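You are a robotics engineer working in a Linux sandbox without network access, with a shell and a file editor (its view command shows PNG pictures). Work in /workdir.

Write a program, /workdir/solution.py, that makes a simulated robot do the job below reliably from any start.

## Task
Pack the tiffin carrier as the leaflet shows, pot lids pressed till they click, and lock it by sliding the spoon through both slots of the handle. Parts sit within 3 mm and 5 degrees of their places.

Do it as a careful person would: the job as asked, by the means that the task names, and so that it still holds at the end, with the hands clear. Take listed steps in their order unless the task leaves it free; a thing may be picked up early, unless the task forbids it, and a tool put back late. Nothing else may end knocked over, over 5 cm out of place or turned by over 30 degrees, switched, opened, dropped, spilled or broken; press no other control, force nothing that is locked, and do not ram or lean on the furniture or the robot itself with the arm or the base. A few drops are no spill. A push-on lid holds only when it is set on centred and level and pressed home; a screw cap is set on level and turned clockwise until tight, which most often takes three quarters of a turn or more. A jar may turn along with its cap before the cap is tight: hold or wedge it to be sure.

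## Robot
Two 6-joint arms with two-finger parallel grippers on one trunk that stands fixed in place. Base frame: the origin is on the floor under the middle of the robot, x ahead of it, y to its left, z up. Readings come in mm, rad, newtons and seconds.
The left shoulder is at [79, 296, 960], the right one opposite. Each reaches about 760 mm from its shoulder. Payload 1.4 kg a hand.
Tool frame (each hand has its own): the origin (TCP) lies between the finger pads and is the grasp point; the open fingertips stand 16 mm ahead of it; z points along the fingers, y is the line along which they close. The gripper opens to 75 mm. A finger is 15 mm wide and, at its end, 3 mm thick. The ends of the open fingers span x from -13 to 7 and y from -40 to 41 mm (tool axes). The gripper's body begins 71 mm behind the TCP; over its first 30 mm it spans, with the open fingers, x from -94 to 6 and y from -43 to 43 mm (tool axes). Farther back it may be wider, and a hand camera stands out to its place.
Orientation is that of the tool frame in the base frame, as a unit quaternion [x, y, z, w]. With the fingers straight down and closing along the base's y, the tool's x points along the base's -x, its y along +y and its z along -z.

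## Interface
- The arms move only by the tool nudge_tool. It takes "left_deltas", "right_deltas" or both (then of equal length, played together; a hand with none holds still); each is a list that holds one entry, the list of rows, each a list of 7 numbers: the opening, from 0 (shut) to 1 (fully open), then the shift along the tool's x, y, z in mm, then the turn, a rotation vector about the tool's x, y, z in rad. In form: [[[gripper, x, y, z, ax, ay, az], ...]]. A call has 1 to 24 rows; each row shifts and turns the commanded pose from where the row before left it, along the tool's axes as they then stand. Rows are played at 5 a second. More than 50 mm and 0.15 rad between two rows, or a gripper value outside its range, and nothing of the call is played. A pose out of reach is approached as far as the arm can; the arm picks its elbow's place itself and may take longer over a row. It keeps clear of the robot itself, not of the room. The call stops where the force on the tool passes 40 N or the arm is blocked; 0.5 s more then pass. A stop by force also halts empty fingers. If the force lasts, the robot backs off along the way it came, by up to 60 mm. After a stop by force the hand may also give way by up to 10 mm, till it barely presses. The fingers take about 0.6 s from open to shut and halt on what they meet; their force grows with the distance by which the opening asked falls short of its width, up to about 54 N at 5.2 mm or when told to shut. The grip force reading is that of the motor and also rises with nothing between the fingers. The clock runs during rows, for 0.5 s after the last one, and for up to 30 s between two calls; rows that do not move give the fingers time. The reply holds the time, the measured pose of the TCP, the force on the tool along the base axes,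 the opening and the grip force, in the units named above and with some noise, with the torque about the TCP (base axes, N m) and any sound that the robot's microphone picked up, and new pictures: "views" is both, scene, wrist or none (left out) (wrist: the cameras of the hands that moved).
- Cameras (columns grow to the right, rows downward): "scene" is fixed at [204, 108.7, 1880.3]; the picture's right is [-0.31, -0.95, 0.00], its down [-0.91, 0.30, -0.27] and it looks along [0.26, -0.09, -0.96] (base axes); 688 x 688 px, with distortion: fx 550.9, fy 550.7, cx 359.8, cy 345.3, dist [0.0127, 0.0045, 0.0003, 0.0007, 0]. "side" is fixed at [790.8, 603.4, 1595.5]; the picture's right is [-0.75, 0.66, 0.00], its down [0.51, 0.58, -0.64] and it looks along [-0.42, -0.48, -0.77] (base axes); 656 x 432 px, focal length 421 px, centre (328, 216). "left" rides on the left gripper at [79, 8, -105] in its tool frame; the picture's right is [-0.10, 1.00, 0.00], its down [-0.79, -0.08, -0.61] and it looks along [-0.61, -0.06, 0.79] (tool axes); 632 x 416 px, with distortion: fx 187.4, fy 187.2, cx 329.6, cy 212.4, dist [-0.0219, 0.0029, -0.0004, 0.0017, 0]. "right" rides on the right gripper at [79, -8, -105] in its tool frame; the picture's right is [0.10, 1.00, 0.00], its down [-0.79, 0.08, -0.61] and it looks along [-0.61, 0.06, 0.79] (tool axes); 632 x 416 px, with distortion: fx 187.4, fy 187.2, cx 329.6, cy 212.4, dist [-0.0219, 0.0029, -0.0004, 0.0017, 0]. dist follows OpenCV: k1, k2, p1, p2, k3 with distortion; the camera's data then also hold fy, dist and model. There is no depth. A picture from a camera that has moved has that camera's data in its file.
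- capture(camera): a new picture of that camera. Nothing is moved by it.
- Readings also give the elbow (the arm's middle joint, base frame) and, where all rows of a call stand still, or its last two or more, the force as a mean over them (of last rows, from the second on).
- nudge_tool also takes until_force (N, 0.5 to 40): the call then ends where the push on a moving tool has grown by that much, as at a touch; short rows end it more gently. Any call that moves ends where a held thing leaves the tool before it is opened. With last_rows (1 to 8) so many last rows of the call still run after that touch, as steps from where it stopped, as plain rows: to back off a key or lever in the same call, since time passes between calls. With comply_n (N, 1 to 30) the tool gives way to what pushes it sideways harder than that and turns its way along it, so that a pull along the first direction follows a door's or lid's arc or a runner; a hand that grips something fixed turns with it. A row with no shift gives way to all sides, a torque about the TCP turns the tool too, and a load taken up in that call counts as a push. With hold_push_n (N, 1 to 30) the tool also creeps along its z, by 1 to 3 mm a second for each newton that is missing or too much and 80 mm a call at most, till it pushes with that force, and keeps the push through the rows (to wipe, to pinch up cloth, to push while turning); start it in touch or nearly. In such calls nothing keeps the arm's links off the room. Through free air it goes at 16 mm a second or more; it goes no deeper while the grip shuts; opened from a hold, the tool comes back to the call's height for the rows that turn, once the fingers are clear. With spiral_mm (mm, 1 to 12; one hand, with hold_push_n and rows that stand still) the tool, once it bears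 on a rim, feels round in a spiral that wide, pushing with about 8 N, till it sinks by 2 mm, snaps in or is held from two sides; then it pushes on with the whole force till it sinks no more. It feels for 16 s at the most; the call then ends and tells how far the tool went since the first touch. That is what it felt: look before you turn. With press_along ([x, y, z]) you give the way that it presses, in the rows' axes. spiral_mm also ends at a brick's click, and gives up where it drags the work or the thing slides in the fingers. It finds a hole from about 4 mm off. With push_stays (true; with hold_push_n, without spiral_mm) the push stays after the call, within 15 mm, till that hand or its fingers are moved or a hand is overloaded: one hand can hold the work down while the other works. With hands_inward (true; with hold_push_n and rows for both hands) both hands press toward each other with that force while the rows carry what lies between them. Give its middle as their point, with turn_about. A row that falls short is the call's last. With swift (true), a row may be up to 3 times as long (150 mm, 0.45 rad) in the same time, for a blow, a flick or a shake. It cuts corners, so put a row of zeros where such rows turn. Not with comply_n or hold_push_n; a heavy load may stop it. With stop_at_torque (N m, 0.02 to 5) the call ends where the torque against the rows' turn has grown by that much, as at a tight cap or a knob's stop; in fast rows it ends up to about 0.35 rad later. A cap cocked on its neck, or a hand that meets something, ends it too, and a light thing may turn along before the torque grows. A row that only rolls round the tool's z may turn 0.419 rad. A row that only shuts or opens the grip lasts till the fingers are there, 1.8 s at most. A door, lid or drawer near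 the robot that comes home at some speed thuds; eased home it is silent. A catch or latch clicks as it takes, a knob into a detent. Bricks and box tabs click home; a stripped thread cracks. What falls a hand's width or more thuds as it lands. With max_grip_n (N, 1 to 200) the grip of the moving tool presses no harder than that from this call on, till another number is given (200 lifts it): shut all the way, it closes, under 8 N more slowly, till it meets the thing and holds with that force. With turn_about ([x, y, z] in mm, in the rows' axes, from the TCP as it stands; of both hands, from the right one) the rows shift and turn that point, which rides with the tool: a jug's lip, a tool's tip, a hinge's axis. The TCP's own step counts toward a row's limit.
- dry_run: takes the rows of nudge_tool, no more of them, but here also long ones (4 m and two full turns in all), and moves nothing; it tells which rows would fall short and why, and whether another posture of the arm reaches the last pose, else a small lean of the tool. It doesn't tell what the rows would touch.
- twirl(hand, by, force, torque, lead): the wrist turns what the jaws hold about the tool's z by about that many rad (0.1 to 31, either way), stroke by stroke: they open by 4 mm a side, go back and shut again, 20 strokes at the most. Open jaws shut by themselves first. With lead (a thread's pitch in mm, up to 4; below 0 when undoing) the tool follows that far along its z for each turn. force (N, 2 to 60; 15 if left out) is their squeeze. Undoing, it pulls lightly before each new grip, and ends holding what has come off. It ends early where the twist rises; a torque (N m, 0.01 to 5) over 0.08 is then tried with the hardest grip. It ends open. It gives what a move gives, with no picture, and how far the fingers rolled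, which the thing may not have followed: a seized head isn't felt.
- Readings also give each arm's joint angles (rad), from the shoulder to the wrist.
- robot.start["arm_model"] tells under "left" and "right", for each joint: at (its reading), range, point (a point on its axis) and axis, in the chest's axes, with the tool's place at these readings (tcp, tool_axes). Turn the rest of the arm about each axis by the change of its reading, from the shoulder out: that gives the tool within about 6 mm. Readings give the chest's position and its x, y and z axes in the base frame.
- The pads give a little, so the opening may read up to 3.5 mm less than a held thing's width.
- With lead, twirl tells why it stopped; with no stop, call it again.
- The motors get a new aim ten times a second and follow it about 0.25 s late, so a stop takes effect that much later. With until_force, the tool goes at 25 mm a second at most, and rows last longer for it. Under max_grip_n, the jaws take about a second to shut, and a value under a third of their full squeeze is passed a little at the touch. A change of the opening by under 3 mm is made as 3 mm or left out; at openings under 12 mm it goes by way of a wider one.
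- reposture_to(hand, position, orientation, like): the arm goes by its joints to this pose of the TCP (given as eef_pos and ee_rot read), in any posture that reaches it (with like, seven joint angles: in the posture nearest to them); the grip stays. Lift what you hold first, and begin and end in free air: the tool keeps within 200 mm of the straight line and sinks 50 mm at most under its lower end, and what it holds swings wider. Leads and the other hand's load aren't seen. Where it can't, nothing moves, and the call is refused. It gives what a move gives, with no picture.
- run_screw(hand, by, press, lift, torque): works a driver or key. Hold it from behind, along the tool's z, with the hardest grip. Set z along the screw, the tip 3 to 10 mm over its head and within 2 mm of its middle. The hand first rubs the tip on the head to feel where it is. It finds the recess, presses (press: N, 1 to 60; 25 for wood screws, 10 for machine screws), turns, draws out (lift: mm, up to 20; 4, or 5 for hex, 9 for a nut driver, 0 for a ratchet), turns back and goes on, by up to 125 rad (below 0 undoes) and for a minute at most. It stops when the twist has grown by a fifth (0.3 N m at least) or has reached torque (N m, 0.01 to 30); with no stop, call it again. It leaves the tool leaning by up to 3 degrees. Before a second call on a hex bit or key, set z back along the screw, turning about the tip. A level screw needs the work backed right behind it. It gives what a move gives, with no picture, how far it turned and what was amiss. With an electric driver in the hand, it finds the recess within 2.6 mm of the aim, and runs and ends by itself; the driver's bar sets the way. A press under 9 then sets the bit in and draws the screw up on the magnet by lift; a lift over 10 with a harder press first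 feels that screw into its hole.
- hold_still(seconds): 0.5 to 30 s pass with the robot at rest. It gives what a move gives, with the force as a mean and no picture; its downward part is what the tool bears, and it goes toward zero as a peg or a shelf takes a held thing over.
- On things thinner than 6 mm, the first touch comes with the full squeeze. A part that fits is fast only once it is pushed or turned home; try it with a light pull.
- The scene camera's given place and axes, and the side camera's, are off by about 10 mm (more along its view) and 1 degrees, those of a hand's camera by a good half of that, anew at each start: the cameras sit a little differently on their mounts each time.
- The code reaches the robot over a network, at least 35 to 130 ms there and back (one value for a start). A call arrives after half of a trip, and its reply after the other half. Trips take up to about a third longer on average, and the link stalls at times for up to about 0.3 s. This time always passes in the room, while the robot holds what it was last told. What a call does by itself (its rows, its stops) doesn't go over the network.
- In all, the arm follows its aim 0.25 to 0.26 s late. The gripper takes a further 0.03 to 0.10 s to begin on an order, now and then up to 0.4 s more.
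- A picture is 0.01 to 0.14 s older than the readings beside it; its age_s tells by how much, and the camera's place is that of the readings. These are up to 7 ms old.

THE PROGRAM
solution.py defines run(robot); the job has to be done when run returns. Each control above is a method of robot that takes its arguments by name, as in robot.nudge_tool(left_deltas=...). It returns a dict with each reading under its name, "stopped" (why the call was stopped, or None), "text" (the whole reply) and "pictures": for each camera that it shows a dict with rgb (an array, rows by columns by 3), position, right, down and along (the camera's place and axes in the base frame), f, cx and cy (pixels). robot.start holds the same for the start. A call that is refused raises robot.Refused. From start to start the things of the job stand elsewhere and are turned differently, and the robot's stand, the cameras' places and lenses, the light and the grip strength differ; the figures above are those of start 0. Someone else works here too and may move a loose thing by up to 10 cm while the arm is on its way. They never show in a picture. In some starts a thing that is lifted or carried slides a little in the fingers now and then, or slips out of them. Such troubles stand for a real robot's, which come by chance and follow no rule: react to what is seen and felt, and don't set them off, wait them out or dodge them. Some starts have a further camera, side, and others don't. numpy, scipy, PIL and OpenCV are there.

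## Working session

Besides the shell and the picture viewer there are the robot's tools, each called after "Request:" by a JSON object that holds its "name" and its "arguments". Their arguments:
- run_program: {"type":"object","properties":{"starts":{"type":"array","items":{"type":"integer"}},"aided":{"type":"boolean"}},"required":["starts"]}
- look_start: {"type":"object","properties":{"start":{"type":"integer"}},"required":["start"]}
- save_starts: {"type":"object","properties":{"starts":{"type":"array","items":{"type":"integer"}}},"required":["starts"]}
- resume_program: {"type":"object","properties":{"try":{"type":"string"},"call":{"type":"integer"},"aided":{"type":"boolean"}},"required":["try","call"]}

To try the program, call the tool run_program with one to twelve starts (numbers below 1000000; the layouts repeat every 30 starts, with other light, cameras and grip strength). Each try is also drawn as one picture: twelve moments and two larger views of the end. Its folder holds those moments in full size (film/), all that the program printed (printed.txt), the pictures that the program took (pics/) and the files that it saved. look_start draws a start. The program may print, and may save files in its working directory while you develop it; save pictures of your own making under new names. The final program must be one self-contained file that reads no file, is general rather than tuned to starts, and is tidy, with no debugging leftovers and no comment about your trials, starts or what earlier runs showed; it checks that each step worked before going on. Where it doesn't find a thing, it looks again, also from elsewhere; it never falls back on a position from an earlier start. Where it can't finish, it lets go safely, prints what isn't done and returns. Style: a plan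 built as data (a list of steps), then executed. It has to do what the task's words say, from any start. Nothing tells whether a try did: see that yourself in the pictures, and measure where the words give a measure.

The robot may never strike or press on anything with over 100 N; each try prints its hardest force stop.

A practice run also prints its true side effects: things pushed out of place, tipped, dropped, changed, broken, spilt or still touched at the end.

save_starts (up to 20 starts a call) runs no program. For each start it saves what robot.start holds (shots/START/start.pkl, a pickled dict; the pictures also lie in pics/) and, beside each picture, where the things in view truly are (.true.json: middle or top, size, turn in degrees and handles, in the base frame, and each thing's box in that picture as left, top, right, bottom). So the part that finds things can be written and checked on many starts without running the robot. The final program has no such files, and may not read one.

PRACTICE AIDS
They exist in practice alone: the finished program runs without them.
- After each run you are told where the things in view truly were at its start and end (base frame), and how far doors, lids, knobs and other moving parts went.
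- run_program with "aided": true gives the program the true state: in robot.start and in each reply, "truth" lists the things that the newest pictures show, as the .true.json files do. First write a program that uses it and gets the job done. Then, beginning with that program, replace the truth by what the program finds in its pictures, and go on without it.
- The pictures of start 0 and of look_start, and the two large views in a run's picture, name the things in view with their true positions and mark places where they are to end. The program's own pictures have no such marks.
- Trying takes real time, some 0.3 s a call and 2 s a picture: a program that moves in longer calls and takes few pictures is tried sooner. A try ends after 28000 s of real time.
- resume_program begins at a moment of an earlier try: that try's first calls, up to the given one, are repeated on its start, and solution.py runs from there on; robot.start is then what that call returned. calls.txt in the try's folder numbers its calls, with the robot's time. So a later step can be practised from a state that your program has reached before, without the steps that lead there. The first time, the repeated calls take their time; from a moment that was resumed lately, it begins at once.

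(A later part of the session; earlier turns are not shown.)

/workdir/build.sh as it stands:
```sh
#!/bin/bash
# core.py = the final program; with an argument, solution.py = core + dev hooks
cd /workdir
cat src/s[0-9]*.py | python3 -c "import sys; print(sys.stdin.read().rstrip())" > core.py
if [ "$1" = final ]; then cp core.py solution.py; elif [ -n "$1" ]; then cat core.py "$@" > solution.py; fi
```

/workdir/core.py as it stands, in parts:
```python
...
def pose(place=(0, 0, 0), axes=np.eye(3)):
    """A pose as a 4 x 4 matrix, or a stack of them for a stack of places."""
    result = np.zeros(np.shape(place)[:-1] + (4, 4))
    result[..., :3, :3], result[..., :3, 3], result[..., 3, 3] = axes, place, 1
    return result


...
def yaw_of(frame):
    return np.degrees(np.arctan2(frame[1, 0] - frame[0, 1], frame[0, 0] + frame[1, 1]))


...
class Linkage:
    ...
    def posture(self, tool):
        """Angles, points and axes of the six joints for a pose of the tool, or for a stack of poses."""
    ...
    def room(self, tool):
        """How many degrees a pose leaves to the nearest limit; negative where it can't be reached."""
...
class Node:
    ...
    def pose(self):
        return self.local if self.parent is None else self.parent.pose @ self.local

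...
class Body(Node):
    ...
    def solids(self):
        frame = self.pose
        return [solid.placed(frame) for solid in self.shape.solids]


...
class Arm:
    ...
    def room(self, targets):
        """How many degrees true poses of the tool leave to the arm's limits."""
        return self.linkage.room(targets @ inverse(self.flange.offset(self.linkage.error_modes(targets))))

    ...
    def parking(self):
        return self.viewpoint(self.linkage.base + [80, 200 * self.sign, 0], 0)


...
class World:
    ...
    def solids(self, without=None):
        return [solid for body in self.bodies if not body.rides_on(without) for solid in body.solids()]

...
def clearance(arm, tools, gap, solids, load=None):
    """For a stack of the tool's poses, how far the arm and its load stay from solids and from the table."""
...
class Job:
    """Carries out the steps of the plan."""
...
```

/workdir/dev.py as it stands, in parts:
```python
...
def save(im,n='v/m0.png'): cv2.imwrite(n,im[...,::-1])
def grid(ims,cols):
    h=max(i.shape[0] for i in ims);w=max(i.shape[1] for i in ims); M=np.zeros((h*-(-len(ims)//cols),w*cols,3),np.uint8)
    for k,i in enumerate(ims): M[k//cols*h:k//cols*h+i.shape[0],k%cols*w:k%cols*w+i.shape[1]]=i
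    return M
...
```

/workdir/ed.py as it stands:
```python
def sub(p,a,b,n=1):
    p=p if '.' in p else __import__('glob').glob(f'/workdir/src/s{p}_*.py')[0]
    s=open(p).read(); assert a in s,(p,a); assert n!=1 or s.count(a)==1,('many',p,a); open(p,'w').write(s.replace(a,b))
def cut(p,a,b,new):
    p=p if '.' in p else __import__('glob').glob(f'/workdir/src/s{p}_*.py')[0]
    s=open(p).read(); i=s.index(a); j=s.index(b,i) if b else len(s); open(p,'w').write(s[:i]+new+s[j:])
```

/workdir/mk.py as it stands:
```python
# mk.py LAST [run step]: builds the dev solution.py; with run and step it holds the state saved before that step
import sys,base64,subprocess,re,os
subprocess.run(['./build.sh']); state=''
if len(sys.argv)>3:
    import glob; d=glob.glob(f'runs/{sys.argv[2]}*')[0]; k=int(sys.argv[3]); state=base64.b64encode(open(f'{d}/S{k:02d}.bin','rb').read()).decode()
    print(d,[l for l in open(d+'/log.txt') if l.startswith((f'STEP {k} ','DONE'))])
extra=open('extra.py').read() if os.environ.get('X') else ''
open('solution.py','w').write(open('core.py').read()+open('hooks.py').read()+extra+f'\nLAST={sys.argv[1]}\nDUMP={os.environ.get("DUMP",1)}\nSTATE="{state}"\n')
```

```bash
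cd /workdir && cat src/s7*.py src/s8*.py src/s9*.py
```

```text
# ---------------------------------------------------------------- the arms

class Setback(Exception):
    """A step did not go as planned. `lost` are the things that are not where they were taken to be."""

    def __init__(self, reason, lost=()):
        super().__init__(reason)
        self.lost = list(lost)


class Arm:
    """Moves one hand to true poses, making up for the arm's known errors and for its friction."""

    WIDEST = 75.0
    PLAY = doubt(0.6, 0.6, 0.15, 0.15)
    MOUNT = np.r_[3.3, 3.3, 8, np.radians([0.37] * 3)]

    def __init__(self, robot, belief, side):
        start = robot.start
        self.robot, self.belief, self.side, self.sign = robot, belief, side, 1 if side == "left" else -1
        self.linkage = Linkage(start["arm_model"][side], np.array(start["chest position"]))
        self.command, self.bias = self.reading_in(start), np.zeros(6)
        self.flange = Flange(belief, self.linkage, self.command)
        self.hand = Node(belief, self.flange, np.eye(4), self.PLAY)
        mount = inverse(self.command) @ Picture(start["pictures"][side]).pose
        self.camera = Node(belief, self.hand, mount, self.MOUNT)
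        self.fingers = Body(belief, "fingers", None, self.hand)
        self.gap = self.opening = start[side + "_finger_gap"]
        self.load, self.heard = None, ""

    @property
    def pose(self):
        return self.hand.pose

    def reading_in(self, reply):
        return pose(reply[self.side + "_eef_pos"], Rotation.from_quat(reply[self.side + "_ee_rot"]).as_matrix())

    def read(self, reply):
        reading = self.reading_in(reply)
        distance, angle = apart(self.flange.reading, reading)
        keep = np.exp(-distance / 150 - angle / 30)
        self.hand.local = from_vector(keep * to_vector(self.hand.local))
        self.belief.loosen(self.hand, self.PLAY * np.sqrt(1 - keep ** 2), keep)
        self.flange.read(reading)
        self.gap = reply[self.side + "_finger_gap"]
        self.force = np.array(reply[self.side + "_wrist_force"], float)
        self.heard += reply["text"]

    def room(self, targets):
        """How many degrees true poses of the tool leave to the arm's limits."""
        return self.linkage.room(targets @ inverse(self.flange.offset(self.linkage.error_modes(targets))))

    def aim(self, target):
        """The command that brings the tool to a true pose."""
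        reading = self.flange.reading_for(target @ inverse(self.hand.local))
        return moved(reading, self.bias[:3]) @ from_vector(np.r_[0, 0, 0, self.bias[3:]])

    def miss(self, target):
        """What the tool lacks to a true pose: a shift in the world's axes and a turn in its own."""
        return np.r_[target[:3, 3] - self.pose[:3, 3], to_vector(inverse(self.pose) @ target)[3:]]

    def play(self, commands, **options):
        """Runs through commanded poses. A stop by the robot is a setback."""
        for first in range(0, len(commands), 24):
            poses = [self.command, *commands[first:first + 24]]
            rows = [[self.opening / self.WIDEST, *to_vector(inverse(a) @ b).tolist()] for a, b in zip(poses, poses[1:])]
            reply = self.robot.nudge_tool(**{self.side + "_deltas": [rows]}, **options)
            self.command = poses[-1]
            self.read(reply)
            short = [key for key in reply if "out of reach" in key]
            if reply["stopped"] or short:
                self.command, self.bias = self.flange.reading, np.zeros(6)
                raise Setback(f"the {self.side} arm was stopped: {reply['stopped'] or short[0]}")

    def go(self, corners, step=40):
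        """Moves through free air along straight lines, with a rest at each corner."""
        commands, start = [], self.pose
        for corner in corners:
            for target in between(start, corner, step, step / 6):
                previous = commands[-1] if commands else self.command
                commands += list(between(previous, self.aim(target), 49, 8.3))
            commands, start = commands + commands[-1:], corner
        self.play(commands)
        self.bias += self.miss(corners[-1])

    def creep(self, target, step=12, tolerance=0.6):
        """Moves to a pose in short steps, correcting each. Returns how far short of it something stopped the tool."""
        way = unit(self.miss(target)[:3]) * (np.linalg.norm(self.miss(target)[:3]) > 3)
        points = list(between(self.pose, target, step, 5))
        for k, point in enumerate(points + [target] * 3):
            self.play(between(self.command, self.aim(point), 12, 4))
            miss = self.miss(point)
            if miss[:3] @ way > 4.5:
                return self.miss(target)[:3] @ way
            if k >= len(points) - 1 and np.linalg.norm(miss[:3]) < tolerance and np.linalg.norm(miss[3:]) < tolerance / 70:
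                break
            self.bias += 0.8 * miss
        return 0.0

    def set_gap(self, opening, force=None):
        self.opening = float(opening)
        self.play([self.command] * 3, **({} if force is None else {"max_grip_n": force}))

    def hulls(self):
        """The convex pieces of the gripper that its camera sees."""
        pieces = [cuts[k:k + 2].reshape(-1, 3) for cuts in finger_cuts(self.gap) for k in range(len(cuts) - 1)]
        return [carry(self.pose, corners) for corners in pieces + [PALM, MOTOR]]

    def viewpoint(self, place, farthest):
        """A pose above all things from which the camera sees a place on the table."""
        way = (place - self.linkage.base)[:2]
        distance = np.clip(np.linalg.norm(way) - 80, 250, farthest)
        heading = np.degrees(np.arctan2(way[1], way[0]))
        return pose((*(self.linkage.base[:2] + distance * unit(way)), TABLE_HEIGHT + 250)) @ pointing(heading, distance / 10 - 20)

    def parking(self):
        return self.viewpoint(self.linkage.base + [80, 200 * self.sign, 0], 0)


# ---------------------------------------------------------------- the table and what stands on it

TABLE_HEIGHT = 759.0
WITHIN_REACH = (200, -660), (780, 660)

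# The things, in the order in which they are sought, and how many there are of each.
THINGS = [("leaflet", leaflet_shape(), 1), ("pot lid", pot_lid_shape(), 3), ("spoon", spoon_shape(), 1),
          ("carrier lid", lid_shape(), 1), ("red tin", tin_shape("red"), 1), ("green tin", tin_shape("green"), 1),
          ("yellow tin", tin_shape("yellow"), 1), ("frame", frame_shape(), 1),
          ("pot", pot_shape(), 3), ("white laddoo", laddoo_shape("white"), 2), ("roll", roll_shape(), 3),
          ("orange laddoo", laddoo_shape("orange"), 2), ("handle", handle_shape(), 1), ("divider", divider_shape(), 1)]


class World:
    """All that the program knows of the things, the hands and the cameras."""

    def __init__(self, robot):
        self.robot, self.belief = robot, Belief()
        self.arms = [Arm(robot, self.belief, side) for side in ("left", "right")]
        self.bodies = [Body(self.belief, name, shape) for name, shape, count in THINGS for _ in range(count)]
        self.scene = Node(self.belief, None, Picture(robot.start["pictures"]["scene"]).pose,
                          np.r_[10, 10, 20, np.radians([1, 1, 1])])

    def __getitem__(self, name):
        return next(body for body in self.bodies if body.name == name)

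    def solids(self, without=None):
        return [solid for body in self.bodies if not body.rides_on(without) for solid in body.solids()]

    def take_picture(self, arm=None):
        name = arm.side if arm else "scene"
        picture = Picture(self.robot.capture(camera=name)["pictures"][name])
        picture.pose = (arm.camera if arm else self.scene).pose
        picture.block_out(arm.hulls() if arm else [])
        return picture

    def sight(self, picture, arm=None):
        """Corrects all estimates by a picture of an arm's camera, or of the scene camera."""
        if arm is None:
            return Sighting(self.belief, picture, self.scene, self.bodies).run([self.bodies])
        arm.fingers.shape = gripper_shape(arm.gap, arm.sign)
        standing = [body for body in self.bodies if body is not arm.load]
        return Sighting(self.belief, picture, arm.camera, self.bodies, arm.fingers).run([[arm.fingers], standing])

    def look(self, arm):
        picture = self.take_picture(arm)
        self.sight(picture, arm)
        return picture

    def locate(self, sought, pictures):
        """Puts things where the pictures show them best on the table, clear of all the others."""
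        search = Search(pictures, *WITHIN_REACH, TABLE_HEIGHT)
        known = [body for body in self.bodies if body not in sought and body.parent is None]

        def is_free(places):
            solids, raised = [solid for other in known for solid in other.solids()], places + 10 * Z
            free = np.any([p.shows(raised) & ~hidden_by(solids, p.pose[:3, 3], raised) for p in pictures], axis=0)
            for other in known:
                local = carry(inverse(other.pose), places)
                free &= np.hypot(local[:, 0], local[:, 1]) > other.shape.radius + body.shape.radius
                free &= (local[:, 0] < 100) | (other.name != "leaflet")
            return free

        for body in sorted(sought, key=self.bodies.index):
            frame = search.best(body.shape, is_free)
            if frame is None:
                raise Setback(f"the {body.name} is nowhere to be seen", sought)
            body.settle(None, frame, doubt(4, 0.3, 0.3, 4) if tilt_of(frame) < 1 else doubt(4, 4, 6, 0))
            known.append(body)

    def tell_tins_apart(self, tins, pictures):
        """The tins differ in the colour of their bands."""
        solids = self.solids()

        def votes(colour, tin):
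            spots = carry(tin.pose, TIN_BAND)
            return sum(picture.likeness(colour, picture.project(spots))
                       @ (picture.shows(spots) & ~hidden_by(solids, picture.pose[:3, 3], spots)) for picture in pictures)

        order = max(permutations(tins), key=lambda order: sum(votes(a.name.split()[0], b) for a, b in zip(tins, order)))
        for tin, frame in zip(tins, [tin.pose for tin in order]):
            tin.local = frame

    def find_heading(self, body, pictures):
        """Turns a nearly round body to where its lugs, rings or straps show best."""
        def fit(frame, picture):
            eye = carry(inverse(frame), picture.pose[:3, 3])
            points, spans = body.shape.outline(eye)
            shown = picture.shows(carry(frame, points)) & ~hidden_by(body.shape.solids, eye, points)
            pixels, ahead = (picture.project(carry(frame, p[shown])) for p in (points, points + spans))
            tangents = ahead - pixels
            return picture.edge_score(pixels, tangents[:, ::-1] * [1, -1], 1) @ np.minimum(np.linalg.norm(tangents, axis=1), 4)

        turns = headings(3, 360 / len(body.shape.turns))
        best = max(turns, key=lambda way: sum(fit(body.pose @ way, picture) for picture in pictures))
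        if abs(yaw_of(best)) > 4:
            body.settle(body.parent, body.pose @ best, doubt(2, 0.3, 0.3, 2))
        return abs(yaw_of(best))

    def glance(self, arm, place, farthest):
        """A parked hand goes out to look at a place, and comes back."""
        arm.go([arm.viewpoint(place, farthest)])
        picture = self.look(arm)
        arm.go([arm.parking()])
        return picture

    def survey(self, sought):
        """With the arms parked, finds things in the scene's picture and has the hands' cameras bear that out."""
        pictures, doubtful = [self.take_picture()], sought
        for farthest in 300, 470, 400, 470, 350:
            self.locate(doubtful, pictures)
            self.sight(pictures[0])
            for arm in self.arms:
                own = [body.pose[:3, 3] for body in doubtful if arm.sign * body.pose[1, 3] >= 0]
                if own:
                    pictures.append(self.glance(arm, np.mean(own, 0) if farthest == 300 else own[0], farthest))
                    doubtful = [body for body in doubtful if not body.shows_well()]
            if not doubtful:
                break
        self.tell_tins_apart([body for body in sought if body.name.endswith("tin")], pictures)
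        for body in sought:
            if body.name.endswith(("tin", "frame")):
                self.find_heading(body, pictures)
        if doubtful:
            raise Setback(f"the {doubtful[0].name} is nowhere to be seen", doubtful)


# ---------------------------------------------------------------- planning

AMPLE = 25.0


def clearance(arm, tools, gap, solids, load=None):
    """For a stack of the tool's poses, how far the arm and its load stay from solids and from the table."""
    own = gripper_balls(gap) if load is None else np.r_[gripper_balls(gap), load]
    wrist = arm.linkage.balls(tools)
    points = np.concatenate([carry(tools, own[:, :3]), wrist[..., :3]], 1).reshape(-1, 3).astype(np.float32)
    radii = np.tile(np.r_[own[:, 3], wrist[0, :, 3]], len(tools)).astype(np.float32)
    x, y, z = np.ascontiguousarray(points.T)
    least = np.minimum(2 * (z - radii - TABLE_HEIGHT) + 2, AMPLE)
    for solid in solids:
        centre, half = solid.frame[:3, 3], np.abs(solid.frame[:3, :3]) @ solid.half_extent() + AMPLE
        near = np.flatnonzero(np.abs(y - np.float32(centre[1])) - radii < half[1])
        for column, k in (z, 2), (x, 0):
            near = near[np.abs(column[near] - centre[k]) - radii[near] < half[k]]
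        if len(near):
            least[near] = np.minimum(least[near], solid.distance(points[near]) - radii[near])
    return least.reshape(len(tools), -1).min(1)


def drawn_back(tools, distance):
    """The tool, moved up as steeply as it can while its pads slide along what lies between them."""
    across = tools[..., :3, 1]
    return moved(tools, distance * unit(Z - across * across[..., 2:]))


def strain(arm, paths, gap, solids, wanted):
    """How near each path, a row of the tool's poses, comes to the arm's limits and to obstacles."""
    flat = paths.reshape((-1,) + paths.shape[-3:])
    room = np.full(len(flat), -1.0)
    likely = np.flatnonzero(arm.linkage.room(flat[:, 0]) > -25)
    room[likely] = arm.room(flat[likely]).min(1)
    cost, reached = np.full(len(flat), np.inf), np.flatnonzero(room > 1.5)
    if len(reached):
        clear = clearance(arm, flat[reached].reshape(-1, 4, 4), gap, solids).reshape(len(reached), -1).min(1)
        cost[reached] = 10 * np.exp(-room[reached] / 4) + 10 * np.exp(-np.maximum(clear, -4) / wanted)
    return cost.reshape(paths.shape[:-3])


def route(arm, goal, solids):
    """The corners of a clear way to a goal, each with the least clearance on the way to it. A load stays level."""
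    start = arm.pose
    load = arm.load and np.concatenate([solid.placed(arm.load.local).balls() for solid in arm.load.shape.solids])
    gap = arm.gap if arm.load else max(arm.gap, arm.opening)
    random = np.random.default_rng(1)
    nodes = [start, goal]
    for end in start, goal:
        backward = unit(-end[:3, 2] * [1, 1, 0] + 0.3 * end[:3, 0] * [1, 1, 0])
        nodes += [moved(end, way * far + Z * up)
                  for way, far in ((X, 0), (-X, 50), (-X, 110), (backward, 50), (backward, 110)) for up in (0, 40, 100)][1:]
    for end in [start, goal] * 50:
        place = start[:3, 3] + random.random() * (goal - start)[:3, 3] + random.uniform((-180, -60, 0), (20, 60, 130))
        axes = turn(Z, random.uniform(-100, 100)) @ end if arm.load else pointing(*random.uniform((-60, 10), (60, 40)))
        nodes.append(pose(place, axes[:3, :3]))
    nodes = np.array(nodes)
    clear = clearance(arm, nodes, gap, solids, load)
    least = min(4, clear[0] - 1, clear[1] - 1)
    nodes = nodes[(np.arange(len(nodes)) < 2) | (clear > least + 2) & (arm.room(nodes) > 3)]
    cosine = (np.einsum("aij,bij->ab", nodes[:, :3, :3], nodes[:, :3, :3]) - 1) / 2
    costs = np.linalg.norm(nodes[:, None, :3, 3] - nodes[:, :3, 3], axis=-1) + 60 * np.arccos(np.clip(cosine, -1, 1)) + 50
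    tried = {}
    while True:
        total, previous = dijkstra(costs, indices=0, return_predecessors=True)
        if not np.isfinite(total[1]):
            raise Setback(f"the {arm.side} arm finds no clear way")
        legs = [(previous[1], 1)]
        while legs[0][0]:
            legs.insert(0, (previous[legs[0][0]], legs[0][0]))
        untried = [leg for leg in legs if leg not in tried]
        if not untried:
            return [(nodes[b], tried[a, b]) for a, b in legs]
        for a, b in untried:
            steps = between(nodes[a], nodes[b], 12, 4)
            clear = clearance(arm, steps, gap, solids, load) if arm.room(steps).min() > 0.5 else np.array([-99.0])
            tried[a, b] = clear.min()
            costs[a, b] += 150 * np.exp(-clear / 5).sum() if clear.min() > least else np.inf


# ---------------------------------------------------------------- how each part is handled

@dataclass
class Handling:
    """The tool's poses on a part to choose from, the part's width between the pads, and the gaps and force to use."""
    grips: np.ndarray
    width: float
    force: float
    spare: float = 12.0
    release: float = 4.0
    drops: tuple = (0,)


def pinches(edges, depths, pitches, rolls=(0,)):
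    return np.array([edge @ turn(X, roll) @ pinch(depth, pitch)
                     for edge, depth, pitch, roll in product(edges, depths, pitches, rolls)])


def both_ways(edges):
    return [edge @ way for edge in edges for way in HALF_TURNS]


TIN_RIMS = both_ways([way @ shift(0, 64, TIN_HEIGHT) for way in headings(10) if abs(way[1, 1]) < 0.9])
TIN = Handling(pinches(TIN_RIMS, [20], range(10, 51, 10)), 3, 200, spare=24, release=12)
HANDLING = {
    "red tin": TIN, "green tin": TIN, "yellow tin": TIN,
    "pot": Handling(pinches([shift(z=35)], [12], range(0, 51, 5)), 40, 15, drops=(0, 4)),
    "pot lid": Handling(pinches([shift(z=11)], [8], range(0, 51, 5)), 45.4, 15),
    "divider": Handling(pinches(both_ways([turn(Z, 45) @ shift(x, 0, 36) for x in (25, 35)]), [16], range(10, 51, 10)),
                        2.6, 200, spare=20, release=10),
    "orange laddoo": Handling(pinches([shift(z=17.7)], [4], range(0, 51, 10), (-10, 0, 10)), 38, 4, drops=(10, 15, 20, 25)),
    "roll": Handling(pinches([shift(0, y, 10.3) @ turn(Z, 90) for y in (-12, 0, 12)], [5], range(0, 51, 10), range(-30, 31, 10)),
                     21, 4, drops=(0, 5, 10, 15)),
    "carrier lid": Handling(pinches([shift(z=24)], [13], range(10, 51, 5)), 28.4, 40, spare=16, release=10),
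    "handle": Handling(pinches([shift(z=70.3) @ turn(Z, 90)], [10], range(0, 51, 10), range(-60, 61, 15)), 17, 200,
                       spare=18, release=12),
    "spoon": Handling(pinches(both_ways([shift(0, -48, 2.5) @ turn(Z, 90)]), [9], range(20, 71, 10)), 10.2, 200,
                      spare=16, release=10),
}
HANDLING["white laddoo"] = HANDLING["orange laddoo"]


@dataclass
class Step:
    """A part goes to a pose in the frame of its base, coming by way of offsets from there."""
    name: str
    base: str
    place: np.ndarray
    entry: tuple


@dataclass
class Way:
    """Which arm takes which part with what grip. The turns are those that leave the part as it is."""
    cost: float
    arm: Arm
    part: Body
    grip: np.ndarray
    pick_turn: np.ndarray
    put_turn: np.ndarray
    drop: float


def from_above(height):
    return (0, 0, height), (0, 0, 0)


def between_the_straps(level, height):
    return (-110, 0, height - level), (-40, 0, height - level), (0, 0, height - level), (0, 0, 0)


PLAN = [
    Step("red tin", "frame", shift(z=FRAME_FLOOR), between_the_straps(FRAME_FLOOR, 175)),
    *[Step("pot", "red tin", pose(seat[:3, 3]), from_above(65)) for seat in SEATS[::-1]],
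    *[Step("pot lid", "red tin", pose(seat[:3, 3] + 30 * Z), from_above(35)) for seat in SEATS[::-1]],
    Step("green tin", "red tin", shift(z=TIN_PITCH), between_the_straps(53, 175)),
    Step("divider", "green tin", shift(z=TIN_FLOOR), from_above(65)),
    *[Step("orange laddoo", "green tin", shift(0, y, TIN_FLOOR), from_above(65)) for y in (35, -35)],
    *[Step("white laddoo", "green tin", shift(x, 0, TIN_FLOOR), from_above(65)) for x in (35, -35)],
    Step("yellow tin", "green tin", shift(z=TIN_PITCH), between_the_straps(103, 175)),
    *[Step("roll", "yellow tin", shift(x, 0, TIN_FLOOR), from_above(65)) for x in (-34, 0, 34)],
    Step("carrier lid", "yellow tin", shift(z=TIN_PITCH), between_the_straps(153, 167)),
    Step("handle", "frame", shift(z=170), from_above(48)),
    Step("spoon", "frame", shift(0, -38, 181), ((0, -165, 0), (0, 0, 0))),
]


# ---------------------------------------------------------------- the job

class Job:
    """Carries out the steps of the plan."""

    HOVER = 55.0

    def __init__(self, robot):
        self.world = World(robot)
        self.frame = self.world["frame"]

    def goal(self, step):
        """Where a step's part belongs. A base that is alike from both sides is taken as it faces the robot."""
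        base = self.world[step.base]
        return min(base.pose @ base.shape.turns, key=lambda frame: abs(yaw_of(frame))) @ step.place

    def choose(self, step, parts):
        """The easiest way to do a step with one of the parts."""
        world, handling, ways = self.world, HANDLING[step.name], []
        turns, goal = parts[0].shape.turns, self.goal(step)
        offsets = np.array(step.entry, float) @ goal[:3, :3].T
        offsets = np.concatenate([between(pose(b), pose(a), 35, 1)[:, :3, 3] for a, b in zip(offsets, offsets[1:])])
        for arm in world.arms:
            picks = []
            for part in parts:
                tools = part.pose @ turns[:, None] @ handling.grips
                paths = np.stack([tools, drawn_back(tools, 25), drawn_back(tools, self.HOVER), moved(tools, self.HOVER * Z)], 2)
                picks.append(strain(arm, paths, handling.width + handling.spare, world.solids(), 4))
            if not np.isfinite(picks).any():
                continue
            for drop in handling.drops:
                tools = moved(goal @ turns[:, None] @ handling.grips, drop * Z)
                paths = np.stack([tools, drawn_back(tools, 30)] + [moved(tools, offset - drop * Z * (offset[2] > 50)) for offset in offsets], 2)
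                puts = strain(arm, paths, handling.width + handling.release, world.solids(parts[0]), 2) + 0.5 * drop
                for part, pick in zip(parts, picks):
                    k = np.argmin(pick.min(0) + puts.min(0))
                    ways.append(Way(pick[:, k].min() + puts[:, k].min(), arm, part, handling.grips[k],
                                    turns[pick[:, k].argmin()], turns[puts[:, k].argmin()], drop))
        way = min(ways, key=lambda way: way.cost, default=None)
        if way is None or not np.isfinite(way.cost):
            raise Setback(f"the {step.name} is out of reach")
        return way

    def travel(self, arm, goal):
        """Moves by a clear way: briskly where there is room, else in corrected steps."""
        corners = []
        for corner, clear in route(arm, goal, self.world.solids(arm.load)) + [(None, 0)]:
            if clear > 12:
                corners.append(corner)
                continue
            if corners:
                arm.go(corners, 25 if arm.load else 40)
                corners = []
            if corner is not None and arm.creep(corner, step=30 + 4 * clear, tolerance=3):
                raise Setback(f"something is in the way of the {arm.side} hand")

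    def park(self, arm):
        if apart(arm.pose, arm.parking())[0] > 60:
            self.travel(arm, arm.parking())

    def watch(self, arm, *bodies):
        """Looks closely at things, any of which may have been moved a little."""
        for body in bodies:
            body.loosen(doubt(1.5, 1.5, 2, 2) if body is arm.load else doubt(1.5, 0.1, 0.1, 1.5))
        picture = self.world.look(arm)
        for body in bodies:
            if not body.shows_well():
                raise Setback(f"the {body.name} is not where it was", [body])
        return picture

    def take(self, way):
        arm, part, handling = way.arm, way.part, HANDLING[way.part.name]
        part.settle(part.parent, part.pose @ way.pick_turn, doubt(2, 0.3, 0.3, 2) if tilt_of(part.pose) < 3 else doubt(2, 2, 2, 2))
        arm.opening = handling.width + handling.spare
        self.travel(arm, drawn_back(part.pose @ way.grip, self.HOVER))
        for distance in 20, 0:
            self.watch(arm, part)
            if arm.creep(drawn_back(part.pose @ way.grip, distance), step=20, tolerance=0.6 + distance / 10):
                raise Setback(f"the fingers came down on the {part.name}", [part])
        arm.set_gap(0, handling.force)
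        if abs(arm.gap - handling.width + 1) > 4:
            raise Setback(f"the fingers missed the {part.name}", [part])
        off_centre = (inverse(arm.pose) @ part.pose @ way.grip)[1, 3]
        part.settle(arm.hand, moved(part.pose, -off_centre * arm.pose[:3, 1]), doubt(0.5, 0.5, 1, 1))
        arm.load = part
        arm.go([moved(arm.pose, self.HOVER * Z)], 12)
        self.watch(arm, part)

    def put(self, way, step):
        arm, part, handling, base = way.arm, way.part, HANDLING[step.name], self.world[step.base]

        def tool_at(offset):
            goal = self.goal(step)
            return goal @ pose(offset) @ way.put_turn @ inverse(part.local)

        self.travel(arm, tool_at(step.entry[0]))
        for offset in [*step.entry[1:-1], (0, 0, min(step.entry[-2][2] - 25, way.drop + 30)), (0, 0, way.drop + 8), (0, 0, way.drop)]:
            self.watch(arm, part, self.frame)
            short = arm.creep(tool_at(offset))
            if short:
                raise Setback(f"the {part.name} is stuck {short:.0f} mm short")
        part.settle(base, moved(part.pose, -way.drop * Z), doubt(2, 1, 2, 2))
        arm.load = None
        arm.set_gap(handling.width + handling.release)
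        arm.creep(drawn_back(arm.pose, 30), step=15, tolerance=3)
        self.watch(arm, part, self.frame)

    def do(self, step):
        parts = [body for body in self.world.bodies if body.name == step.name and body.parent is None]
        way = self.choose(step, parts)
        for arm in self.world.arms:
            if arm is not way.arm:
                self.park(arm)
        self.take(way)
        self.put(way, step)

    def begin(self):
        for arm in self.world.arms:
            arm.go([arm.parking()])
        self.world.survey(self.world.bodies)


def run(robot):
    job = Job(robot)
    job.begin()
    for step in PLAN:
        job.do(step)
```

View /workdir/start0/pics/000_scene.png

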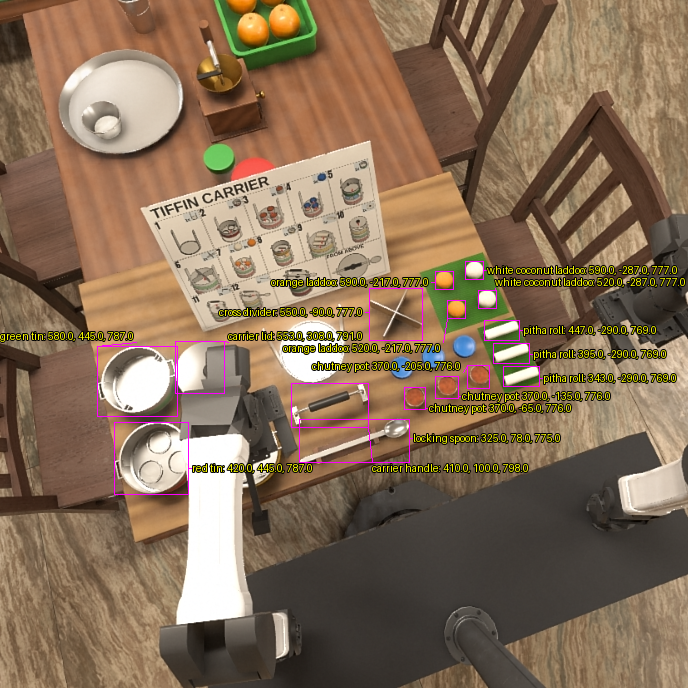

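```bash
cd /workdir && export OMP_NUM_THREADS=1 && cat tp.py tsv.py dev.py | head -120; ls runs | tail -5
```

```text
# offline: plan the whole job from a surveyed world, with routes
from core import *
import pickle,sys,time
np.set_printoptions(precision=0,suppress=True,linewidth=170)
exec(open('hooks.py').read()[open('hooks.py').read().index('def describe'):open('hooks.py').read().index('def a_choose')])
class Fake:
    def __init__(s,L): s.start=L[0][2]
for st in map(int,sys.argv[1:]):
    L=pickle.load(open(f'runs/008_start{st}/log.pkl','rb')); job=Job(Fake(L)); w=job.world
    w.belief,w.bodies,w.scene,A=pickle.load(open(f'v/w{st}.pkl','rb')); job.frame=w['frame']
    for a,n in zip(w.arms,A): a.flange,a.hand,a.camera,a.fingers=n; a.belief=w.belief
    def jump(arm,T): arm.flange.read(arm.flange.reading_for(T))
    def trav(arm,T):
        try: r=route(arm,T,w.solids(arm.load)); s=str([round(float(c)) for _,c in r])
        except Setback as e: s='NOWAY'
        jump(arm,T); return s
    for a in w.arms: jump(a,a.parking())
    for step in PLAN:
        t=time.time(); parts=[b for b in w.bodies if b.name==step.name and b.parent is None]
        try: way=job.choose(step,parts)
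        except Setback as e: print(e); parts[0].settle(w[step.base],job.goal(step),np.zeros(6)); continue
        t1=time.time(); arm,part=way.arm,way.part; H=HANDLING[step.name]; part.local=part.local@way.pick_turn; T=part.pose@way.grip; arm.gap=arm.opening=H.width+H.spare
        r1=trav(arm,drawn_back(T,55)); jump(arm,T); part.settle(arm.hand,part.pose,np.zeros(6)); arm.load=part; arm.gap=H.width; jump(arm,moved(T,55*Z))
        P=job.goal(step)@way.put_turn@way.grip; r2=trav(arm,job.goal(step)@pose(step.entry[0])@way.put_turn@way.grip)
        part.settle(w[step.base],job.goal(step)@way.put_turn,np.zeros(6)); arm.load=None; jump(arm,drawn_back(moved(P,way.drop*Z),30))
        print(f'{step.name[:8]:8} {arm.side[0]} c{way.cost:.0f} d{way.drop}',describe(T),'>',describe(P),r1,r2,'t%.1f %.1f'%(t1-t,time.time()-t1))
# offline survey test on the logs
from core import *
import pickle,sys,time,re
R=pickle.load(open('reg.pkl','rb'))
NM={'cap':'pot lid','lid':'carrier lid','red':'red tin','green':'green tin','yellow':'yellow tin','orange':'orange laddoo','white':'white laddoo'}
class Fake:
    def __init__(s,L): s.start=L[0][2]; s.next={}
    def capture(s,camera): return s.next[camera]
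def errs(w,th):
    true=[(NM.get(k,k),T) for k,T in ((re.sub(r'\d','',n),T) for n,T in th.items())]; out=[]
    off=np.median([min((b.pose[:3,3]-T[:3,3] for n,T in true if n==b.name),key=np.linalg.norm) for b in w.bodies if b.name in dict(true)],0)
    for b in w.bodies:
        c=[(np.linalg.norm(b.pose[:3,3]-T[:3,3]-off),T) for n,T in true if n==b.name]
        if not c: out.append('lid tilt %.0f'%tilt_of(b.pose)); continue
        d,T=min(c,key=lambda x:x[0]); per=360/len(b.shape.turns) if b.name!='frame' else 180; y=(yaw_of(b.pose)-yaw_of(T)+per/2)%per-per/2
        if d>18 or abs(y)>6: out.append('%s %.0f %.0f'%(b.name,d,y))
    return np.round(off[:2]),out
for st in map(int,sys.argv[1:]):
    L=pickle.load(open(f'runs/008_start{st}/log.pkl','rb')); f=Fake(L); w=World(f); t=time.time()
    f.next={'scene':L[3][2],'left':L[4][2],'right':L[7][2]}
    for arm in w.arms: arm.go=lambda c,arm=arm: arm.read(f.next[arm.side])
    loc=w.locate; w.locate=lambda s,p:(len(p)>1 and print('  again',[b.name for b in s]),loc(s,p))
    w.survey(w.bodies); print(st,errs(w,R[st][1]),'t%.0f'%(time.time()-t),flush=True); pickle.dump((w.belief,w.bodies,w.scene,[(a.flange,a.hand,a.camera,a.fingers) for a in w.arms]),open(f'v/w{st}.pkl','wb'))
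from geo import *
import pickle
np.set_printoptions(precision=2,suppress=True,linewidth=170)
def world_solids(items):
    return [(T@f,k,s,r) for sh,T in items for f,k,s,r in sh.solids]
def gmask(pic):
    # crude gripper mask
    m=np.zeros((pic.height,pic.width),np.uint8)
    g=cv2.GaussianBlur(pic.rgb,(0,0),1).astype(int)
    dark=(g.max(2)<95)&(g.max(2)-g.min(2)<22)
    P=np.array([[255,170],[425,170],[570,330],[570,416],[140,416],[140,290]],np.int32); cv2.fillPoly(m,[P],1)
    m=(m&dark).astype(np.uint8); m[275:,180:500]=1
    return cv2.dilate(cv2.morphologyEx(m,cv2.MORPH_OPEN,np.ones((3,3))),np.ones((7,7)))>0
def visible(pic,C,items,mask=None):
    S=world_solids(items); out=[]
    for sh,T in items:
        P,D=sh.outline(carry(inverse(T),C[:3,3])); P=carry(T,P); D=D@T[:3,:3].T
        c=carry(inverse(C),P); ok=pic.shows(c)
        if mask is not None:
            uv=np.round(pic.project(c)).astype(int); ok&=~mask[np.clip(uv[:,1],0,pic.height-1),np.clip(uv[:,0],0,pic.width-1)]
        ok[ok]=~hidden_by(S,C[:3,3],P[ok]); out.append((P[ok],D[ok],ok))
    return out
def lin(pic,C,P,D):
    Ci=inverse(C); c=carry(Ci,P); uv=pic.project(c); t=(pic.project(c+0.01*D@C[:3,:3])-uv)*100
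    ln=np.linalg.norm(t,axis=1); n=unit(t[:,::-1]*[1,-1]); nf=n*pic.focal
    a=np.c_[nf/c[:,2:],-(nf*c[:,:2]).sum(1)/c[:,2]**2]@C[:3,:3].T
    return uv,n,np.c_[a,np.cross(P,a)],np.minimum(ln/3,1)
def soft(off,w,sig):
    k=w*np.exp(-0.5*(off/sig)**2); s=k.sum(1); return (k*off).sum(1)/np.maximum(s,1e-9),s/(s+0.15)*np.minimum(s,1)
def fitcam(pic,C,items,mask=None,coarse=True,sigs=(4,4,3,3,2,2,1.5,1.5,1,1,.7,.7,.7),prior=(15,.07)):
    C0=C.copy(); V=visible(pic,C,items,mask); P=np.concatenate([v[0] for v in V]); D=np.concatenate([v[1] for v in V])
    if coarse:
        uv,n,J,w=lin(pic,C,P,D); R=34; off,st=pic.edges_across(uv,n,R); J=-J@adjoint(C)
        from scipy.ndimage import gaussian_filter1d,maximum_filter1d
        g=np.random.default_rng(0); mu=np.zeros((1,6)); sd=np.array([7,7,7,.04,.04,.04])
        for sg,N in((3,6000),(2.2,3000),(1.5,3000),(1.2,2000),(1,2000)):
            sc=gaussian_filter1d(maximum_filter1d(st,3,axis=1),sg*2,axis=1); sc-=sc.mean(1,keepdims=True); sc*=w[:,None]
            d=mu[g.integers(len(mu),size=N)]+g.normal(size=(N,6))*sd
            k=slice(None,None,max(1,len(J)//700))
            ix=np.clip(np.round((d@J[k].T+R)*2).astype(int),0,sc.shape[1]-1)
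            s=sc[k][np.arange(ix.shape[1]),ix].sum(1); mu=d[np.argsort(-s)[:20]]; sd=sd*0.45
        C=C@from_vector(mu[0])
    for i,sg in enumerate(sigs):
        if i in(0,6): V=visible(pic,C,items,mask); P=np.concatenate([v[0] for v in V]); D=np.concatenate([v[1] for v in V])
        uv,n,J,w=lin(pic,C,P,D); off,st=pic.edges_across(uv,n,int(2.5*sg+1)); J=-J@adjoint(C); d=np.zeros(6)
        L=np.diag(np.repeat(1/np.array(prior)**2,3)); e=to_vector(inverse(C0)@C)
        for _ in range(4):
            r,k=soft(off-(J@d)[:,None],st,sg); k=k*w*0.2
            d=d+np.linalg.solve(J.T@(J*k[:,None])+L,J.T@(k*r)-L@(e+d))
        C=C@from_vector(d)
    return C,k.sum()/(w.sum()*0.2),np.sqrt((k*r*r).sum()/k.sum())
def draw(pic,C,items,s=3,box=None,mask=None):
    x0,y0,x1,y1=box or (0,0,pic.width,pic.height)
    im=cv2.resize(np.ascontiguousarray(pic.rgb[y0:y1,x0:x1]),None,fx=s,fy=s,interpolation=cv2.INTER_CUBIC)
    for P,D,_ in visible(pic,C,items,mask):
        for u in (pic.project(carry(inverse(C),P))-[x0,y0]+.5)*s-.5:
            cv2.circle(im,(int(u[0]*16),int(u[1]*16)),12 if s<5 else 20,(0,255,0),-1,cv2.LINE_AA,4)
    return im
def save(im,n='v/m0.png'): cv2.imwrite(n,im[...,::-1])
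def grid(ims,cols):
    h=max(i.shape[0] for i in ims);w=max(i.shape[1] for i in ims); M=np.zeros((h*-(-len(ims)//cols),w*cols,3),np.uint8)
    for k,i in enumerate(ims): M[k//cols*h:k//cols*h+i.shape[0],k%cols*w:k%cols*w+i.shape[1]]=i
    return M
def ortho(pic,C,O,U,V,ru,rv,s=6):
    u,v=np.meshgrid(np.arange(ru[0],ru[1],1/s),np.arange(rv[1],rv[0],-1/s))
    P=np.array(O,float)+u[...,None]*U+v[...,None]*V
    im=cv2.remap(pic.rgb,pic.project(carry(inverse(C),P)).astype(np.float32),None,cv2.INTER_CUBIC)
    st=10 if s>=3 else 50
    for a in range(-(-ru[0]//st)*st,ru[1],st):
        x=int(round((a-ru[0])*s)); cv2.putText(im,str(a),(x+2,10),0,.35,(0,255,255))
        for b in range(-(-rv[0]//st)*st,rv[1],st):
008_start4
008_start5
008_start8
009_start2
010_start2
```

```bash
cd /workdir && export OMP_NUM_THREADS=1 && ./build.sh && cat > t.py <<'E'
from core import *
import pickle
np.set_printoptions(precision=0,suppress=True,linewidth=170)
class Fake:
    def __init__(s,L): s.start=L[0][2]
st=5
L=pickle.load(open(f'runs/008_start{st}/log.pkl','rb')); job=Job(Fake(L)); w=job.world
w.belief,w.bodies,w.scene,A=pickle.load(open(f'v/w{st}.pkl','rb')); job.frame=w['frame']
for a,n in zip(w.arms,A): a.flange,a.hand,a.camera,a.fingers=n; a.belief=w.belief
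for a in w.arms:
    P=a.parking(); print(P[:3,3],a.room(P[None]),a.linkage.room(P), np.degrees(a.linkage.posture(P)[0]),np.degrees(a.linkage.limits).T,clearance(a,P[None],75,w.solids()))
    print(a.linkage.base,a.linkage.lengths,a.linkage.wrist,a.linkage.posture(P)[1])
for b in w.bodies: print(b.name,b.pose[:3,3],round(yaw_of(b.pose)))
E
python3 t.py
```

```text
[  60.  300. 1009.] [-18.] -17.246085701254838 [  68. -123.  114.  119.    0.    0.] [[-173. -178.  -12.  -74.  -88. -118.]
 [ 148.   28.  161.  102.   88.  118.]] [25.]
[ 60. 300. 960.] [ 20. 264. 252.  74.] [ -44.    0. -166.] [[  60.  300.  960.]
 [  67.  319.  960.]
 [  13.  183. 1180.]
 [ 106.  415. 1220.]
 [  96.  391. 1150.]
 [  96.  391. 1150.]]
[  60. -300. 1009.] [-16.] -17.23543391090126 [ -68. -123.  114.  119.   -0.   -0.] [[-148. -178.  -12.  -74.  -88. -118.]
 [ 173.   28.  161.  102.   88.  118.]] [25.]
[  60. -300.  960.] [ 20. 264. 252.  74.] [ -44.   -0. -166.] [[  60. -300.  960.]
 [  67. -319.  960.]
 [  13. -183. 1180.]
 [ 106. -415. 1220.]
 [  96. -391. 1150.]
 [  96. -391. 1150.]]
leaflet [646. -44. 759.] -1
pot lid [ 434. -270.  759.] 0
pot lid [ 435. -200.  759.] 0
pot lid [ 433. -340.  759.] 0
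spoon [323. -55. 775.] -1
carrier lid [556. 139. 759.] 0
red tin [422. 310. 759.] 0
green tin [582. 307. 759.] -1
yellow tin [376. 150. 759.] -1
frame [531. -36. 759.] -1
pot [ 364. -337.  759.] 0
pot [ 365. -267.  759.] 0
pot [ 365. -198.  759.] 0
white laddoo [ 582. -423.  759.] 0
white laddoo [ 512. -422.  759.] 0
roll [ 439. -422.  759.] -1
roll [ 387. -421.  759.] -1
roll [ 335. -425.  759.] -1
orange laddoo [ 513. -352.  759.] 0
orange laddoo [ 583. -354.  759.] 0
handle [408. -35. 759.] -1
divider [ 544. -226.  759.] -1
```

```bash
cd /workdir && export OMP_NUM_THREADS=1 && cat > t.py <<'E'
import pickle,numpy as np
L=pickle.load(open(f'runs/008_start5/log.pkl','rb'))
for e in L: print(e[0],e[1],{k:e[2][k] for k in ('left_eef_pos','right_eef_pos') if k in e[2]})
from core import *
from dev import grid,save
ims=[cv2.resize(pickle.load(open(f'runs/008_start{s}/log.pkl','rb'))[3][2]['pictures']['scene']['rgb'],None,fx=.5,fy=.5,interpolation=cv2.INTER_AREA) for s in (0,1,3,4,5,8,13,16,18,22,25,29)]
save(grid(ims,4))
E
python3 t.py
```

```text
start None {'left_eef_pos': [307.9, 131.1, 1006.1], 'right_eef_pos': [310.6, -123.0, 1006.5]}
 left {'left_eef_pos': [139.4, 499.8, 1021.4], 'right_eef_pos': [310.5, -122.9, 1006.5]}
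 right {'left_eef_pos': [139.4, 500.1, 1021.6], 'right_eef_pos': [140.9, -500.1, 1018.8]}
 None {}
 left {'left_eef_pos': [299.8, 329.6, 1010.4], 'right_eef_pos': [141.0, -500.2, 1018.8]}
 left {'left_eef_pos': [329.1, 110.4, 1011.7], 'right_eef_pos': [141.0, -500.3, 1018.8]}
 left {'left_eef_pos': [301.7, 330.6, 1012.5], 'right_eef_pos': [141.1, -500.3, 1018.8]}
 right {'left_eef_pos': [301.6, 330.5, 1012.5], 'right_eef_pos': [299.7, -329.6, 1010.6]}
 right {'left_eef_pos': [301.6, 330.5, 1012.5], 'right_eef_pos': [330.9, -107.5, 1008.6]}
 right {'left_eef_pos': [301.6, 330.5, 1012.5], 'right_eef_pos': [301.2, -331.6, 1010.4]}
```

View /workdir/v/m0.png

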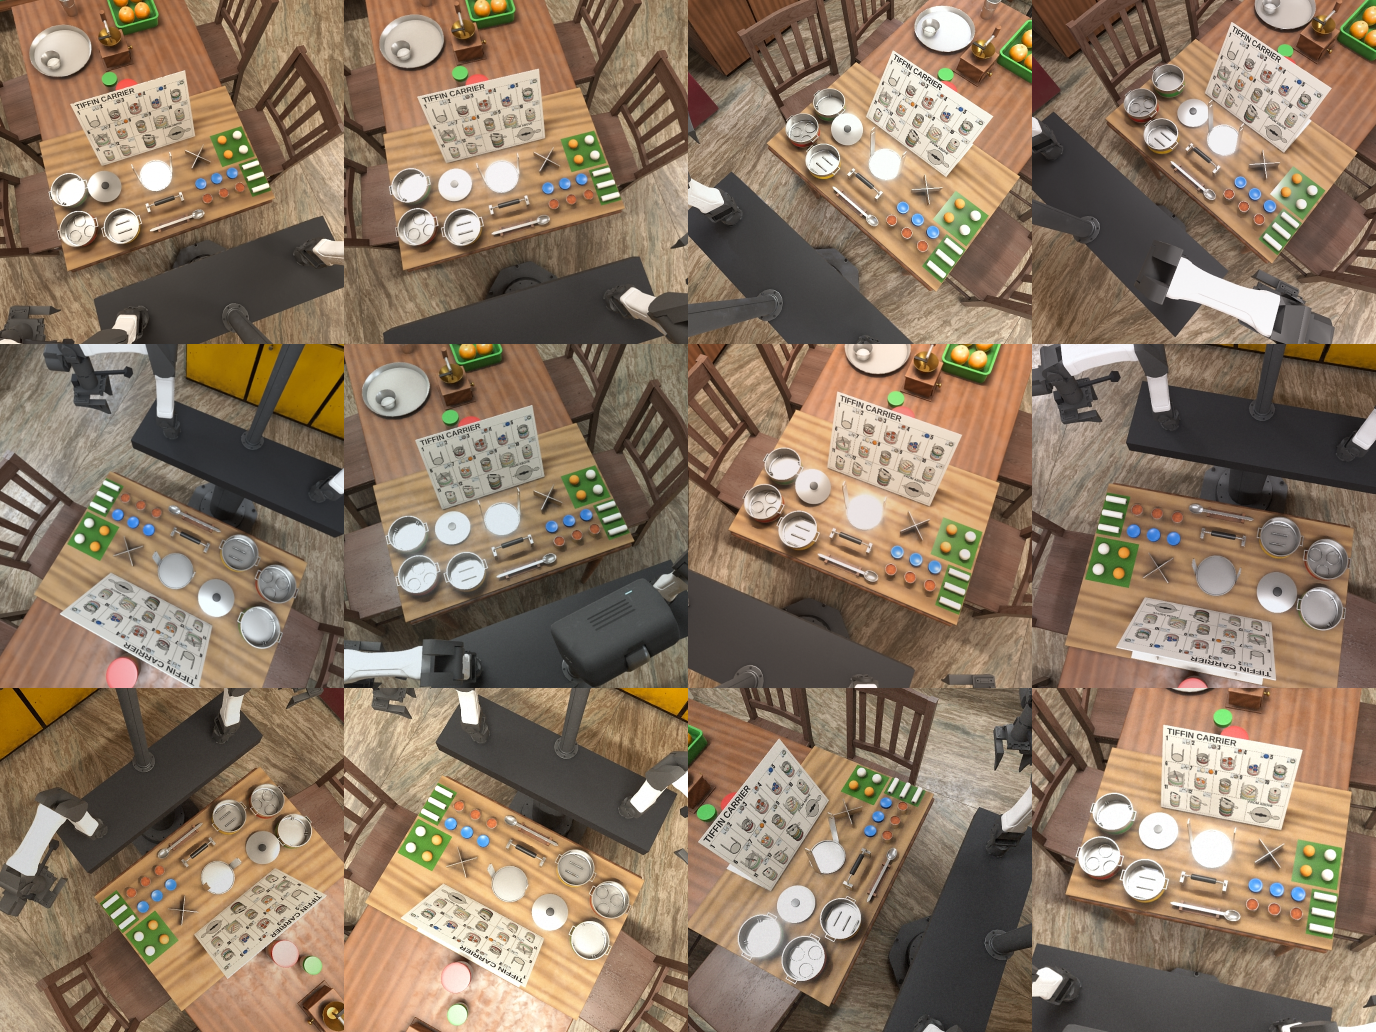

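```bash
cd /workdir && export OMP_NUM_THREADS=1 && python3 - <<'E'
from ed import *
sub('7',"distance = np.clip(np.linalg.norm(way) - 80, 250, farthest)","distance = np.clip(np.linalg.norm(way) - 80, 220, farthest)")
sub('7',"[80, 200 * self.sign, 0], 0)","[80, 200 * self.sign, 0], 220)")
E
./build.sh && python3 tp.py 5 | head -3; python3 mk.py 0
```

```text
red tin  l c1 d0 h-70 p40 r0 > h-71 p40 r-0 [25] [13] t0.1 0.1
pot      l c9 d0 h-60 p40 r-0 > h-71 p40 r-0 [7] [15, 14] t0.3 0.2
pot      r c9 d0 h30 p40 r-0 > h69 p40 r0 [25] [21, 14] t0.2 0.3
```

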